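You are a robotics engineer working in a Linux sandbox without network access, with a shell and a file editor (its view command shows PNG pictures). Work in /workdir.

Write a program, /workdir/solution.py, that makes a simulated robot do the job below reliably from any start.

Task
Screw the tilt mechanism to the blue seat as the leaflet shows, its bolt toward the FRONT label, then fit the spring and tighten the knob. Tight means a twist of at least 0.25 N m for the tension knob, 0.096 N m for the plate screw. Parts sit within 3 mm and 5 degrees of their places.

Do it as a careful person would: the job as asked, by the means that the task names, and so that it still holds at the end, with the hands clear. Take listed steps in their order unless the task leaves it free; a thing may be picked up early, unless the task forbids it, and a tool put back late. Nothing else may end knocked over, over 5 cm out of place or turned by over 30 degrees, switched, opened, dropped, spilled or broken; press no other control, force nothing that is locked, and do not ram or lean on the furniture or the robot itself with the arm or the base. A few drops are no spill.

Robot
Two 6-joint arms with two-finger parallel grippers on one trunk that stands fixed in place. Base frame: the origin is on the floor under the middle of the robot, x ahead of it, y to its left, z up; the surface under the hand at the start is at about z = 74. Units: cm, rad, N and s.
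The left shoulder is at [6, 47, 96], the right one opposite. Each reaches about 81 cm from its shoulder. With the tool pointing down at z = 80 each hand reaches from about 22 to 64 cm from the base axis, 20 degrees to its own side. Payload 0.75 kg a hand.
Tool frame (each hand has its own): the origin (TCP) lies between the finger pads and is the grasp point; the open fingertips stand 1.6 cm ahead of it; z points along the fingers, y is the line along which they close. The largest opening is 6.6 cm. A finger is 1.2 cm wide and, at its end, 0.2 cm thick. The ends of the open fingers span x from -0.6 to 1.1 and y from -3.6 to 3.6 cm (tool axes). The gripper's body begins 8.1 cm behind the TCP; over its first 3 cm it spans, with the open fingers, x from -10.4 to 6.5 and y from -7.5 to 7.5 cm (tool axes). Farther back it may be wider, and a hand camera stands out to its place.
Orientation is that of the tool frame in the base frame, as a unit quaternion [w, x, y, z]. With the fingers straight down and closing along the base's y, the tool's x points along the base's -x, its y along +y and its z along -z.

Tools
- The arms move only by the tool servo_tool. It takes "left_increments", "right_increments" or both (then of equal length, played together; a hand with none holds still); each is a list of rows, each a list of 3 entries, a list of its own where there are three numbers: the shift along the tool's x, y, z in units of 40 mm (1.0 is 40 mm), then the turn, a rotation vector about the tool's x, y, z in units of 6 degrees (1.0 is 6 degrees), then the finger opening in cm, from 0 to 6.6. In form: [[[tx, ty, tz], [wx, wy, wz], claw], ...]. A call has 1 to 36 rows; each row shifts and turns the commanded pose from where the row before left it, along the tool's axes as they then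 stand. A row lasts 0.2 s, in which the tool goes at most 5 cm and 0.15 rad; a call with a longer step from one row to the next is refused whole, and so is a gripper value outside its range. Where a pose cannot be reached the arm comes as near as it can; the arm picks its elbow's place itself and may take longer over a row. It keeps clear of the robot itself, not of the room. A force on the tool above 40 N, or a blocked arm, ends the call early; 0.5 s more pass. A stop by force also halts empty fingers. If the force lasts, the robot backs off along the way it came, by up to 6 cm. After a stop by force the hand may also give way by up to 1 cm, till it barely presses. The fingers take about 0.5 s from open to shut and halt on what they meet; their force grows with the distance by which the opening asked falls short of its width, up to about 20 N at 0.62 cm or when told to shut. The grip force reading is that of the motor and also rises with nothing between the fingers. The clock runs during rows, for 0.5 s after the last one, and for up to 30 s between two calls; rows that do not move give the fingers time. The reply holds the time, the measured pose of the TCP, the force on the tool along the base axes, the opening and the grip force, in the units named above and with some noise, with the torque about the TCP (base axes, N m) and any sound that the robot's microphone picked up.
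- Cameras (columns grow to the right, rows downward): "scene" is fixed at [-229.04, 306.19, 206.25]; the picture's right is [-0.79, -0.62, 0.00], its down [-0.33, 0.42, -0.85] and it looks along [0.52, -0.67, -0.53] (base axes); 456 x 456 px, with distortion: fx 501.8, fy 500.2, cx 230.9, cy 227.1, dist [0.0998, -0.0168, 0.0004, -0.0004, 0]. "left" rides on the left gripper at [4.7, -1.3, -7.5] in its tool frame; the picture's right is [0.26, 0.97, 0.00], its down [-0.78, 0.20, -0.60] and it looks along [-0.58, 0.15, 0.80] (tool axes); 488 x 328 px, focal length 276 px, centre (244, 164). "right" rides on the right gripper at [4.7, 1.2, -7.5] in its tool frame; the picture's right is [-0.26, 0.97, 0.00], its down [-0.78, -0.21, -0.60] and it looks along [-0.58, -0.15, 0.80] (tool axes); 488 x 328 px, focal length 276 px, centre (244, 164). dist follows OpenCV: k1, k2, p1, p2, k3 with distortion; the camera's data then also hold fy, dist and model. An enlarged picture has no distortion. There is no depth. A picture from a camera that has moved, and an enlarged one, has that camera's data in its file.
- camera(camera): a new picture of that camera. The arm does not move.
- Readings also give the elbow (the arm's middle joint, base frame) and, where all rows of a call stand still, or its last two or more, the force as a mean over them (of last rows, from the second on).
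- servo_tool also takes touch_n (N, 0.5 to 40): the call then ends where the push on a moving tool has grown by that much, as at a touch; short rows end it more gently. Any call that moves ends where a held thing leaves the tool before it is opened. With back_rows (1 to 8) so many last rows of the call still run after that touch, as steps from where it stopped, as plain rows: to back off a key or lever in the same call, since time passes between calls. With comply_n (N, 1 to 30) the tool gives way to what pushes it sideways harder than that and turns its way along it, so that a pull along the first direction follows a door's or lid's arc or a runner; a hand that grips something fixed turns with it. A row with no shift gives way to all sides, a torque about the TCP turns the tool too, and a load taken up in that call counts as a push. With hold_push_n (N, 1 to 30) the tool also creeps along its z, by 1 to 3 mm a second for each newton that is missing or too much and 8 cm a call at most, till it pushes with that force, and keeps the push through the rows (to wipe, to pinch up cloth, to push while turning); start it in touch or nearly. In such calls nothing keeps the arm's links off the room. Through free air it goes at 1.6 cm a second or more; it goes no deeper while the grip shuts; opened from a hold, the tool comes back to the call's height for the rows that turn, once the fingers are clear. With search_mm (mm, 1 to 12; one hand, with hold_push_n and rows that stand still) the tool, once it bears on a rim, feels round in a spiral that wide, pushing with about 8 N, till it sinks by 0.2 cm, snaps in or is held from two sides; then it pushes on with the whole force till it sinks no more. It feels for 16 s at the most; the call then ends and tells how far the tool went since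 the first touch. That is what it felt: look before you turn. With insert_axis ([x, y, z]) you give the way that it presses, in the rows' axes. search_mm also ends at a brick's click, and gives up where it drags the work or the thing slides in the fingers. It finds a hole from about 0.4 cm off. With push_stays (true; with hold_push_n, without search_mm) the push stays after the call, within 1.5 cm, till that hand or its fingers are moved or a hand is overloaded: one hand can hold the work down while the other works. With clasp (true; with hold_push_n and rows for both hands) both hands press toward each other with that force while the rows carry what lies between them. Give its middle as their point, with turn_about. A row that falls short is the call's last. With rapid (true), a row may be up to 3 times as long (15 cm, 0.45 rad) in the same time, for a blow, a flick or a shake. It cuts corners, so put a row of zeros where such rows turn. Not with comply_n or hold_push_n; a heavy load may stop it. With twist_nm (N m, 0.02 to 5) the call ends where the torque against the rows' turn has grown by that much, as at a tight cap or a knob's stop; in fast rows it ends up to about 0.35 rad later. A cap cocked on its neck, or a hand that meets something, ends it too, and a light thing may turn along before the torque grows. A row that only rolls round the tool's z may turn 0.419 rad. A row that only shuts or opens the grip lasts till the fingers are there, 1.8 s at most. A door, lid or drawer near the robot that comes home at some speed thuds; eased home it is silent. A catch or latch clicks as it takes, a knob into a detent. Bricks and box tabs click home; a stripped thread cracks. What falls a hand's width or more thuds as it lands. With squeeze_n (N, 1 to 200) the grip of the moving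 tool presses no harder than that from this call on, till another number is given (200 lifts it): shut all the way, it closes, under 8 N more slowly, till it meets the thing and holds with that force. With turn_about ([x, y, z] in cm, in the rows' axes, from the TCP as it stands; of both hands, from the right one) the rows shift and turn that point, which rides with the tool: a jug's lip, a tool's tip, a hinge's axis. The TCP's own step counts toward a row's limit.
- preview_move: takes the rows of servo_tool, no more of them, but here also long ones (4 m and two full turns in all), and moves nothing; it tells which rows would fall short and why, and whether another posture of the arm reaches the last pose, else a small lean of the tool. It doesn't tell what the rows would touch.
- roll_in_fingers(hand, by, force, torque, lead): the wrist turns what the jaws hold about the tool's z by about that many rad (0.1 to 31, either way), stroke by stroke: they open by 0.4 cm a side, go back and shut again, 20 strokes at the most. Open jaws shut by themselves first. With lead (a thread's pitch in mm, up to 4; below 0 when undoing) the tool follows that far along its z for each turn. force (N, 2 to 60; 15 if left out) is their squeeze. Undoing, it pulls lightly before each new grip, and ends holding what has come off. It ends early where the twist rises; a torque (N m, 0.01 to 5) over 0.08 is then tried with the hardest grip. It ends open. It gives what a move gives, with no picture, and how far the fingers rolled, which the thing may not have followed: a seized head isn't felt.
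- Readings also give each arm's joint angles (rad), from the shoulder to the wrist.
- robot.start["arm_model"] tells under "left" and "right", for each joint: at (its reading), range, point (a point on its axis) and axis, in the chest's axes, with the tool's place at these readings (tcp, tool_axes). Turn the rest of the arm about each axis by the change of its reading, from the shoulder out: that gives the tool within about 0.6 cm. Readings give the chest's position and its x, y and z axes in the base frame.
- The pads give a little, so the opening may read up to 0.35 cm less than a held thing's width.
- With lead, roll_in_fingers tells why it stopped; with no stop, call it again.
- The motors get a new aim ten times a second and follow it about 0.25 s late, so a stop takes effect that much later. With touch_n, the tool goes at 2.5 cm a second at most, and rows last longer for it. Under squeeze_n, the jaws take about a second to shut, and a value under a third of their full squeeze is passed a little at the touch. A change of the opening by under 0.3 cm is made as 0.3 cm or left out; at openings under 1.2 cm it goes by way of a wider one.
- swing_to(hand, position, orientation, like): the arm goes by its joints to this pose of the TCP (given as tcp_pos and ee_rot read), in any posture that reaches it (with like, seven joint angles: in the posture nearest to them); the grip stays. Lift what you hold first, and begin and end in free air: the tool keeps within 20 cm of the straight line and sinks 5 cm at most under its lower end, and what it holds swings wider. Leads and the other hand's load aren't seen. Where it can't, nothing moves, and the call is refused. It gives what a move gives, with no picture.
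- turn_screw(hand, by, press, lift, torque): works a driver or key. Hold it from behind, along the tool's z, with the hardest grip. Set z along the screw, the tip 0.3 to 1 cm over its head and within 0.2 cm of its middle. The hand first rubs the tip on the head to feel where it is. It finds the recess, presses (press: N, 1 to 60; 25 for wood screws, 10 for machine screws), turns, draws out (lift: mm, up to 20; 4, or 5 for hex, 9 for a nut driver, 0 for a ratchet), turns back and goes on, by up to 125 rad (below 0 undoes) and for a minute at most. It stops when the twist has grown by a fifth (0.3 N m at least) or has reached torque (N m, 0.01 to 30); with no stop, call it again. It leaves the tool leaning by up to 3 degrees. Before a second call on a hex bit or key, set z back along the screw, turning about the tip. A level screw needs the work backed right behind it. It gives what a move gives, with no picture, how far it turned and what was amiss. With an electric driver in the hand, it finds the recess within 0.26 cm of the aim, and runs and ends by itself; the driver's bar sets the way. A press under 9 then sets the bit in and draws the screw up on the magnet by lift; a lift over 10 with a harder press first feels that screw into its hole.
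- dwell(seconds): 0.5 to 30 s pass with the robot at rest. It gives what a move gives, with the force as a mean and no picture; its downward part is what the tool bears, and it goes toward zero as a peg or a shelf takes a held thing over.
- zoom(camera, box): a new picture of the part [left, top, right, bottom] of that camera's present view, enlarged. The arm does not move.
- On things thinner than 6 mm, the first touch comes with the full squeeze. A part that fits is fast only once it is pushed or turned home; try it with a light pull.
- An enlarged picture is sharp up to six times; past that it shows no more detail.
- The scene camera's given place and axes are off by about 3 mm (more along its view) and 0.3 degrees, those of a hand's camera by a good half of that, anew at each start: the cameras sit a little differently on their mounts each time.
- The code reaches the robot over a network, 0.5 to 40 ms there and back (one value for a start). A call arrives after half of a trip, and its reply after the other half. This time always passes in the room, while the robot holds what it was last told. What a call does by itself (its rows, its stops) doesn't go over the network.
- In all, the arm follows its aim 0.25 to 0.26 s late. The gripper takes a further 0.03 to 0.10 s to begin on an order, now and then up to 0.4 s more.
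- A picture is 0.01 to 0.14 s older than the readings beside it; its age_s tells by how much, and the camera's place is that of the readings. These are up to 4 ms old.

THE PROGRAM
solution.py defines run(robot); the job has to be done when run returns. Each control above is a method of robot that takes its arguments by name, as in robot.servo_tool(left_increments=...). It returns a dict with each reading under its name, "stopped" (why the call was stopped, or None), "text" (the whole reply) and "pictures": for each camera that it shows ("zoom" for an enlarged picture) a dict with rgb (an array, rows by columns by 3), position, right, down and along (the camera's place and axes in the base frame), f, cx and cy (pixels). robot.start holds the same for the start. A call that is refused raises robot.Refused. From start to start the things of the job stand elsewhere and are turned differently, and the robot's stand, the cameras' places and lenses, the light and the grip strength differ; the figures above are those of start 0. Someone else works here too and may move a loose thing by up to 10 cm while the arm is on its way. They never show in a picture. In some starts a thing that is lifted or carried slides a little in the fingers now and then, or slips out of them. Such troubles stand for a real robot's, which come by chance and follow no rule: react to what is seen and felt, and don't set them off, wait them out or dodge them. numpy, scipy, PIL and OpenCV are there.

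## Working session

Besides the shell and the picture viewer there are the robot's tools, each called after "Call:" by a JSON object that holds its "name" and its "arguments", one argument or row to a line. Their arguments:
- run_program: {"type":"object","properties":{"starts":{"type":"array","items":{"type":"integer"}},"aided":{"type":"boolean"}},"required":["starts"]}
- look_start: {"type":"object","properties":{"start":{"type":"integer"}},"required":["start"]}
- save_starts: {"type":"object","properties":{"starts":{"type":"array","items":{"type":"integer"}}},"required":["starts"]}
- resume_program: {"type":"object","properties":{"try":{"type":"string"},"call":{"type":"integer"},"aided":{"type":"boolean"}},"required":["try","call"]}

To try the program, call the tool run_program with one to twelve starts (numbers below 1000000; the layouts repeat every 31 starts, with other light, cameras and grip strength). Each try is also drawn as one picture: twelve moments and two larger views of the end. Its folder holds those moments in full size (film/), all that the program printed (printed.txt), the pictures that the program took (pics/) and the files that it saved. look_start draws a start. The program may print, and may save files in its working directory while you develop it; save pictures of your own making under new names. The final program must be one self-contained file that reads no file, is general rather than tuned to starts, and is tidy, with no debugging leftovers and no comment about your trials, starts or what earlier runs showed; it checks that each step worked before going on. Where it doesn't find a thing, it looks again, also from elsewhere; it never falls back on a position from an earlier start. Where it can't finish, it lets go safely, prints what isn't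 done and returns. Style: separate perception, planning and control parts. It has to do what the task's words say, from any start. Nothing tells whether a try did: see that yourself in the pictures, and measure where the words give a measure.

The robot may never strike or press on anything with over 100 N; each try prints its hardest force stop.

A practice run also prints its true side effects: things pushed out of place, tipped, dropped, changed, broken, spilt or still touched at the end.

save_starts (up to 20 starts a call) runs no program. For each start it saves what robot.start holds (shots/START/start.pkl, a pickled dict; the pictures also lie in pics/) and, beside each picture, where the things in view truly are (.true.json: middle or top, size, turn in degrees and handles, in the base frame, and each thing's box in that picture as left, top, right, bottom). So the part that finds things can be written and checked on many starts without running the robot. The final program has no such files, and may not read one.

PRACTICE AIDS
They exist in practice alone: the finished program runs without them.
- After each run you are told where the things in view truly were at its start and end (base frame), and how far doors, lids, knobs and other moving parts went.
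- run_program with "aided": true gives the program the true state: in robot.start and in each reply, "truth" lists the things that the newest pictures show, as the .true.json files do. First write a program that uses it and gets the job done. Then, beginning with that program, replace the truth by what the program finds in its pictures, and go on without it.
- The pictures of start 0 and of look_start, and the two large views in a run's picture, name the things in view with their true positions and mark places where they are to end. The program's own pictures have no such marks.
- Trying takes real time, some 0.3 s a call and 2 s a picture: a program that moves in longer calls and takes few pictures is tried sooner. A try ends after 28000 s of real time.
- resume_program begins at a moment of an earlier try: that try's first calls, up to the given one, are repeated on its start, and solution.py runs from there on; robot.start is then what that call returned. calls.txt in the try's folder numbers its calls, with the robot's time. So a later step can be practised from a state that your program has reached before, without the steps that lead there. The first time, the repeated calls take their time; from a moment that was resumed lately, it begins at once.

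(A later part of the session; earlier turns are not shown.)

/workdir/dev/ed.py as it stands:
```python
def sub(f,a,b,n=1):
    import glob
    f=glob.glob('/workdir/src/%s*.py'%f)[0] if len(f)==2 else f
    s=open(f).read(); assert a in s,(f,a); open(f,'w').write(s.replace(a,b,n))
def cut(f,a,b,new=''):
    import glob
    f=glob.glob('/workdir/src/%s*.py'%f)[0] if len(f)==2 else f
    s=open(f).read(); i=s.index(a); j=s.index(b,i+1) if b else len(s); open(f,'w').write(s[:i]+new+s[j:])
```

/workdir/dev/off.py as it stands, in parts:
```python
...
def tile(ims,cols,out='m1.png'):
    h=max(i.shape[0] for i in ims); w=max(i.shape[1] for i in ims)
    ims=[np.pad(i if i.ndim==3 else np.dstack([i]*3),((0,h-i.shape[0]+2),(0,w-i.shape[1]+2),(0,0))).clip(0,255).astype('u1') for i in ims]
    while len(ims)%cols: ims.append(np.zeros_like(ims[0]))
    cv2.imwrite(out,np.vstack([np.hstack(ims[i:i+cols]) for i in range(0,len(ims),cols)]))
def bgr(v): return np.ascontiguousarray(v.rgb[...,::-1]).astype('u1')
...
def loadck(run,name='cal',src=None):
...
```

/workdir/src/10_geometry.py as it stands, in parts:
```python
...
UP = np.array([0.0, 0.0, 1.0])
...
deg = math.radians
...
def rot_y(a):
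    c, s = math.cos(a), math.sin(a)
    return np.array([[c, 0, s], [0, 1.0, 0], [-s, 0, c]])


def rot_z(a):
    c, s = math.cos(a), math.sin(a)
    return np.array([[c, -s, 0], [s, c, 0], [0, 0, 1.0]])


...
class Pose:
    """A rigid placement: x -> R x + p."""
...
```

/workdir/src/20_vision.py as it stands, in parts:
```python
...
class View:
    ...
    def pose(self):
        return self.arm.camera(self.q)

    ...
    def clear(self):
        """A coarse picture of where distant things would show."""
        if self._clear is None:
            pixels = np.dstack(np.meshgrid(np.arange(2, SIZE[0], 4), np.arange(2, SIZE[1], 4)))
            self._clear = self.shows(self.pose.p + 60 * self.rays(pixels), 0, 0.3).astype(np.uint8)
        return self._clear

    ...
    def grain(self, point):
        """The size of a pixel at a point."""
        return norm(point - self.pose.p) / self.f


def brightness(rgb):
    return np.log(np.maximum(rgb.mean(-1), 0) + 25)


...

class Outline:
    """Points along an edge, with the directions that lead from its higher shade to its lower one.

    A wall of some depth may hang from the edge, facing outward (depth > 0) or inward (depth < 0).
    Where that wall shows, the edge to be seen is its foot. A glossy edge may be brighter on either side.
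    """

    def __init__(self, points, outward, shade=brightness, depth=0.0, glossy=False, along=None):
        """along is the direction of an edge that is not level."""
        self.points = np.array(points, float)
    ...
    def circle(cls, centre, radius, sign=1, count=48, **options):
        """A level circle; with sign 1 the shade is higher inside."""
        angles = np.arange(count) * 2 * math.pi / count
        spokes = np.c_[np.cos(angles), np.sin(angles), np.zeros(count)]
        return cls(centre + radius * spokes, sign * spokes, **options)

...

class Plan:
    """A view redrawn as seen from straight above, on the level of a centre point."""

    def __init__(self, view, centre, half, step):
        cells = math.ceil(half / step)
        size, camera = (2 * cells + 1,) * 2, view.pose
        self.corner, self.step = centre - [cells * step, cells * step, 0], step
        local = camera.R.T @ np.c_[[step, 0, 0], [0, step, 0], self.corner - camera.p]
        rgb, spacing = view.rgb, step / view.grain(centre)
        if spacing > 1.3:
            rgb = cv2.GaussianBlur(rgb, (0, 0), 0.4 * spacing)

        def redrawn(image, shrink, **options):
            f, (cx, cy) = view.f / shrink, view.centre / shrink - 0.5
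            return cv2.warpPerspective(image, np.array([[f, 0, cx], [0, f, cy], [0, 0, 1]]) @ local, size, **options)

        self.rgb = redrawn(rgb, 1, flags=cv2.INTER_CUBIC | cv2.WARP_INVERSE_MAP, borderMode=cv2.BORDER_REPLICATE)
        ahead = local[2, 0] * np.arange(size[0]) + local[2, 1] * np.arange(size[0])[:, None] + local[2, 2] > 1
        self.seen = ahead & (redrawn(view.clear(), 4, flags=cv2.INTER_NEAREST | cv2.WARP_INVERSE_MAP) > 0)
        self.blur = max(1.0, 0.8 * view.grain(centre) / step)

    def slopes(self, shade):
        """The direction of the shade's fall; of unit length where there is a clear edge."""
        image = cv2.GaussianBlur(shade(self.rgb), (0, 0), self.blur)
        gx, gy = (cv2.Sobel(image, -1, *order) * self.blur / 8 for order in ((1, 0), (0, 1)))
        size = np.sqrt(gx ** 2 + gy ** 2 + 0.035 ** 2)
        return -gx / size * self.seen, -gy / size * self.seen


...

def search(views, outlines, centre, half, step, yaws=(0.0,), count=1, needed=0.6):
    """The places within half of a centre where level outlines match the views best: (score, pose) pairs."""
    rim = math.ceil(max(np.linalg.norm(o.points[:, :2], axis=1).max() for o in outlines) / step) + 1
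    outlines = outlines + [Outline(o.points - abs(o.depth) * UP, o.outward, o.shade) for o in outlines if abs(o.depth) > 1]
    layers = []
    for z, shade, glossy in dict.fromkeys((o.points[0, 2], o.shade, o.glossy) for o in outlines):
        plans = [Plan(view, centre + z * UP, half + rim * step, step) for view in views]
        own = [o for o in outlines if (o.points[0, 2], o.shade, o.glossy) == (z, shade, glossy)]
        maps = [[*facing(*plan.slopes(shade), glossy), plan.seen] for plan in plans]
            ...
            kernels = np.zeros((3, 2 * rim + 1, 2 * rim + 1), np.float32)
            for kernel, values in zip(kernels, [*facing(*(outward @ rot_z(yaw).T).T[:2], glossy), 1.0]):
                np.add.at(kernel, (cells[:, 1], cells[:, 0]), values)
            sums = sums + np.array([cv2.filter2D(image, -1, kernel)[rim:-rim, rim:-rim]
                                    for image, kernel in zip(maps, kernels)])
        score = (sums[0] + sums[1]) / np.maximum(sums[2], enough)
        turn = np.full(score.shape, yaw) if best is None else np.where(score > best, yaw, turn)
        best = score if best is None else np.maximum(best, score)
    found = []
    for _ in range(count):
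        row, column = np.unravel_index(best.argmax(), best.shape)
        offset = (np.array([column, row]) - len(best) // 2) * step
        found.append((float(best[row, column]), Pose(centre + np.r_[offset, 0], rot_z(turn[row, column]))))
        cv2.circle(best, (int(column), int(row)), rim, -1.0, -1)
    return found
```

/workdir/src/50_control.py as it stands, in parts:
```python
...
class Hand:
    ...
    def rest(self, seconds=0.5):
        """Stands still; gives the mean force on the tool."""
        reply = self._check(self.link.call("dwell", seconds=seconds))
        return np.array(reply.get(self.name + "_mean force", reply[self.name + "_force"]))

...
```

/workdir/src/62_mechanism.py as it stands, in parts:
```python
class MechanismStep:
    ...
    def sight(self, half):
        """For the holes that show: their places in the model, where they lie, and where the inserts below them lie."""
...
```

View /workdir/runs/079_start51/film.png

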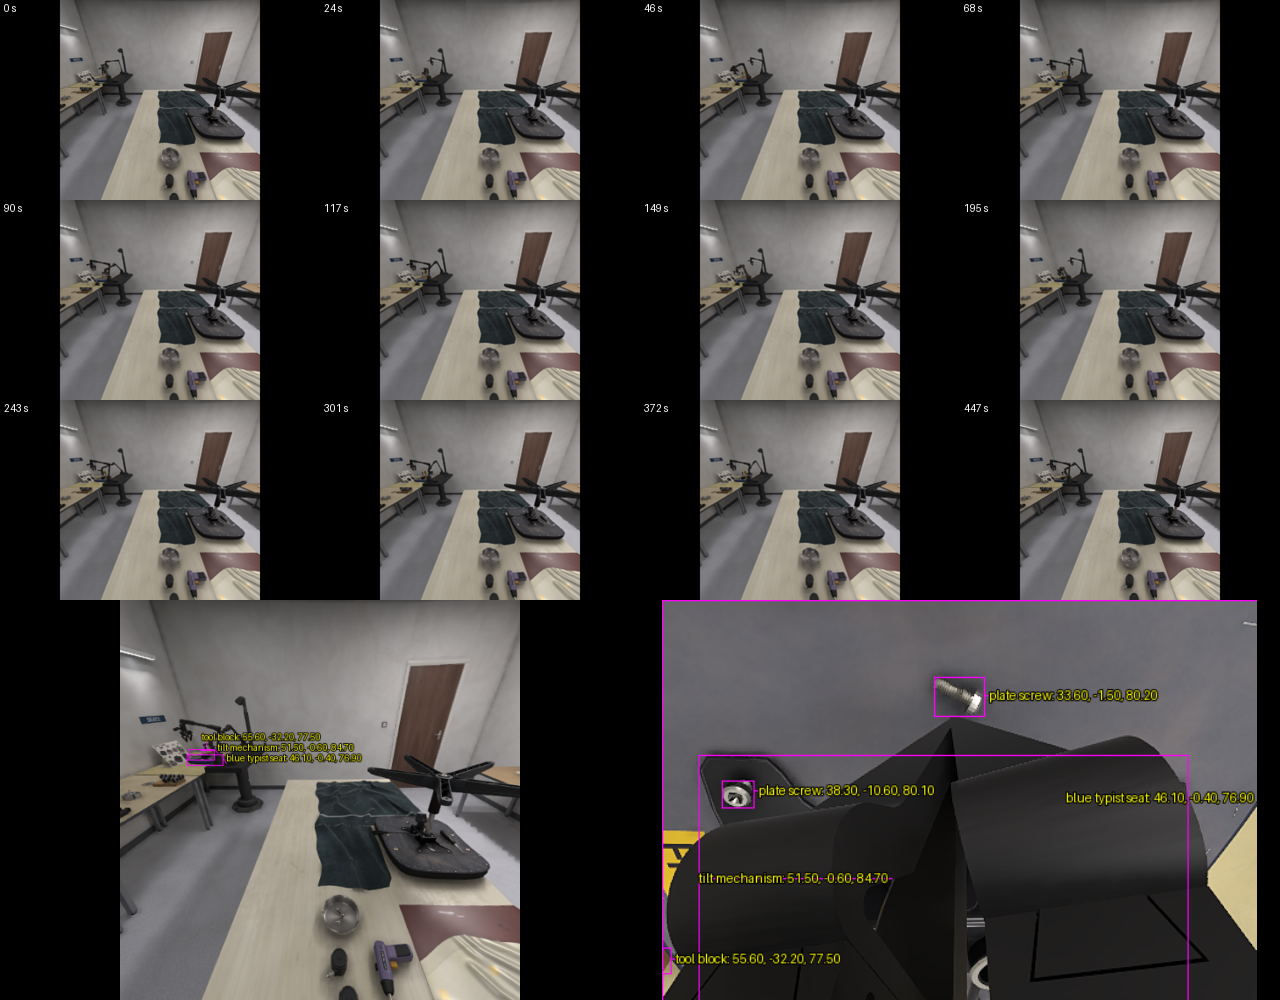

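```bash
cd /workdir && python - <<'E'
exec(open('dev/ed.py').read())
cut('20','class Plan:','    def slopes','''class Plan:
    """A view, or an image made from it, redrawn as seen from straight above, on the level of a centre point."""

    def __init__(self, view, centre, half, step, image=None):
        cells = math.ceil(half / step)
        size, camera = (2 * cells + 1,) * 2, view.pose
        corner = centre - [cells * step, cells * step, 0]
        local = camera.R.T @ np.c_[[step, 0, 0], [0, step, 0], corner - camera.p]
        image, spacing = view.rgb if image is None else image, step / view.grain(centre)
        if spacing > 1.3:
            image = cv2.GaussianBlur(image, (0, 0), 0.4 * spacing)

        def redrawn(source, shrink, **options):
            f, (cx, cy) = view.f / shrink, view.centre / shrink - 0.5
            return cv2.warpPerspective(source, np.array([[f, 0, cx], [0, f, cy], [0, 0, 1]]) @ local, size, **options)

        self.image = redrawn(image, 1, flags=cv2.INTER_CUBIC | cv2.WARP_INVERSE_MAP, borderMode=cv2.BORDER_REPLICATE)
        ahead = local[2, 0] * np.arange(size[0]) + local[2, 1] * np.arange(size[0])[:, None] + local[2, 2] > 1
        self.seen = ahead & (redrawn(view.clear(), 4, flags=cv2.INTER_NEAREST | cv2.WARP_INVERSE_MAP) > 0)
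        self.blur = max(1.0, 0.8 * view.grain(centre) / step)

''')
sub('20','shade(self.rgb), (0, 0), self.blur','shade(self.image), (0, 0), self.blur')
sub('20','''class Outline:
''','''def glitter(rgb):
    """Near 1 where the brightness changes from pixel to pixel, as on a thread or a coil; near 0 on smooth ground."""
    image = cv2.GaussianBlur(brightness(rgb), (0, 0), 0.7)
    rough = cv2.GaussianBlur((image - cv2.GaussianBlur(image, (0, 0), 1.5)) ** 2, (0, 0), 1.2)
    return rough / (rough + max(0.02 ** 2, 6 * np.median(rough)))


class Outline:
''')
open('src/20_vision.py','a').write('''

def resting(profile, tilt):
    """The pose of a round thing, given by rings (z, radius), that rests at a tilt with its middle over the origin."""
    z, radius = np.transpose(profile)
    lowest = (z * math.cos(tilt) - radius * math.sin(tilt)).min()
    return Pose([-math.sin(tilt) * (z.min() + z.max()) / 2, 0, -lowest], rot_y(tilt))


def silhouette(profile, pose, level, sight, step, rim):
    """The cells of a plan on a level that a round thing at a pose hides along a line of sight."""
    mask = np.zeros((2 * rim + 1,) * 2, np.uint8)
    points = np.array([pose(Outline.circle([0, 0, z], radius, count=16).points) for z, radius in profile])
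    cells = np.round(16 * ((points[..., :2] - (points[..., 2:] - level) * sight[:2] / sight[2]) / step + rim))
    for pair in zip(cells, cells[1:]):
        cv2.fillConvexPoly(mask, cv2.convexHull(np.vstack(pair).astype(np.int32)), 1, shift=4)
    return mask


def search_shape(views, profile, shade, tilt, centre, half, step, yaws, count=1):
    """The places round a point of the ground where the shade is high within a resting thing and low about it."""
    rest, (z, radius) = resting(profile, tilt), np.transpose(profile)
    level, rim = rest([0, 0, np.average(z, weights=radius ** 2)])[2], math.ceil((0.6 * np.ptp(z) + radius.max()) / step) + 5
    plans = [Plan(view, centre + level * UP, half + rim * step, step, shade(view.rgb)) for view in views]
    band = cv2.getStructuringElement(cv2.MORPH_ELLIPSE, (2 * round(0.55 * radius.max() / step) + 1,) * 2)
    best = turn = None
    for yaw in yaws:
        sums, areas = 0, 0
        for view, plan in zip(views, plans):
            inside = silhouette(profile, Pose(R=rot_z(yaw)) @ rest, level, view.pose.p - centre - level * UP, step, rim)
            kernels = np.float32([inside, cv2.dilate(inside, band) - inside])
            areas = areas + kernels.sum((1, 2)) / len(views)
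            sums = sums + np.array([[cv2.filter2D(np.float32(image), -1, kernel)[rim:-rim, rim:-rim] for kernel in kernels]
                                    for image in (plan.image * plan.seen, plan.seen)])
        means = sums[0] / np.maximum(sums[1], 0.9 * min(len(views), 1.5) * areas[:, None, None])
        score = means[0] - means[1]
        turn = np.full(score.shape, yaw) if best is None else np.where(score > best, yaw, turn)
        best = score if best is None else np.maximum(best, score)
    return [(score, pose @ rest) for score, pose in peaks(best, turn, centre, step, count, round(0.7 * np.ptp(z) / step))]
''')
cut('20','''    found = []
    for _ in range(count):
        row, column''','''

def resting''','''    return peaks(best, turn, centre, step, count, rim)
''')
sub('20','''def search(views,''','''def peaks(scores, yaws, centre, step, count, apart):
    """The highest scores of a plan, some cells apart, each with its pose."""
    found = []
    for _ in range(count):
        row, column = np.unravel_index(scores.argmax(), scores.shape)
        offset = (np.array([column, row]) - len(scores) // 2) * step
        found.append((float(scores[row, column]), Pose(centre + np.r_[offset, 0], rot_z(yaws[row, column]))))
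        cv2.circle(scores, (int(column), int(row)), apart, -1.0, -1)
    return found


def search(views,''')
E
cat > t63.py <<'E'
exec(open('dev/off.py').read())
J,V,L=loadck('runs/081_start53','right','runs/079_start53')
cs=[np.array(c) for c in ((29.2,-24.9,74.4),(34.4,-0.9,80.2),(30.4,-7.5,80.2))]
PROF=[(0,0.41),(-0.13,0.525),(-0.38,0.525),(-0.38,0.3),(-1.9,0.3),(-2.0,0.21)]
ims=[bgr(V[i]) for i in (209,275,341)]+[255*glitter(V[i].rgb) for i in (209,275,341)]+[255*glitter(V[i].rgb) for i in (219,282,379)]
tile(ims,3)
for ids,c in (((209,213,219),cs[0]),((246,249,252),cs[2]),((275,279,282),cs[1])):
    t=time.time(); r=[]
    for tilt in (79,0):
      r=search_shape([V[i] for i in ids],PROF,glitter,deg(tilt),np.r_[c[:2],c[2]-0.4],11,0.1,np.radians(np.arange(0,360,24)) if tilt else [0],5)
      print(ids,tilt,'%.1fs'%(time.time()-t),[(round(s,2),(p([0,0,-1])-c).round(1)[:2].tolist()) for s,p in r])
for ids,c in (((330,334),cs[0]),((356,359),cs[0]),((379,383),cs[0]),((341,344),cs[1]),((367,370),cs[1]),((347,352),cs[2]),((373,376),cs[2])):
    t=time.time(); out=[]
    for tilt,dz in ((79,0),(79,0.28),(79,-0.28),(0,0),(180,0)):
        s,p=search_shape([V[i] for i in ids],PROF,glitter,deg(tilt),np.r_[c[:2],c[2]-0.4+dz],1.2,0.04,np.radians(np.arange(0,360,6)) if tilt==79 else [0])[0]
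        out.append((round(s,2),(p([0,0,-1])-c).round(2)[:2].tolist(),round(math.degrees(p.yaw))) if not dz and tilt==79 else round(s,2))
    print(ids,'%.1fs'%(time.time()-t),out)
E
python t63.py
```

```text
(209, 213, 219) 79 1.4s [(0.38, [-0.1, 10.2]), (0.34, [-8.9, -4.1]), (0.34, [-9.0, 2.6]), (0.34, [-8.9, -0.2]), (0.32, [0.5, 0.3])]
(209, 213, 219) 0 1.5s [(0.29, [-9.4, -8.0]), (0.29, [-3.3, 1.0]), (0.29, [4.5, 9.0]), (0.29, [-5.5, 0.8]), (0.28, [-1.3, -3.1])]
(246, 249, 252) 79 1.4s [(0.41, [2.7, -4.2]), (0.39, [0.9, 0.5]), (0.39, [2.8, -2.8]), (0.38, [3.8, -5.1]), (0.37, [5.9, -0.6])]
(246, 249, 252) 0 1.5s [(0.36, [0.6, 0.8]), (0.33, [4.2, -3.2]), (0.33, [-5.1, 9.1]), (0.3, [-5.3, 7.6]), (0.29, [-3.9, -6.0])]
(275, 279, 282) 79 1.4s [(0.44, [-3.9, -6.5]), (0.44, [-6.5, 10.8]), (0.43, [-1.2, -10.3]), (0.41, [3.8, -2.5]), (0.4, [3.6, -3.9])]
(275, 279, 282) 0 1.5s [(0.38, [3.9, 5.1]), (0.38, [-7.3, 6.9]), (0.36, [0.7, 9.0]), (0.36, [-6.3, 10.2]), (0.35, [2.1, 10.3])]
(330, 334) 4.0s [(0.57, [0.36, 0.0], 132), 0.53, 0.58, 0.37, 0.46]
(356, 359) 4.0s [(0.57, [0.36, 0.04], 126), 0.52, 0.56, 0.31, 0.48]
(379, 383) 4.0s [(0.6, [0.32, 0.0], 126), 0.56, 0.6, 0.34, 0.52]
(341, 344) 4.0s [(0.61, [0.4, 0.0], 42), 0.6, 0.57, 0.41, 0.48]
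(367, 370) 4.0s [(0.65, [0.36, 0.0], 42), 0.58, 0.61, 0.33, 0.51]
(347, 352) 4.0s [(0.62, [0.32, 0.0], 54), 0.6, 0.6, 0.39, 0.5]
(373, 376) 4.0s [(0.63, [0.32, -0.04], 54), 0.51, 0.62, 0.26, 0.5]
```

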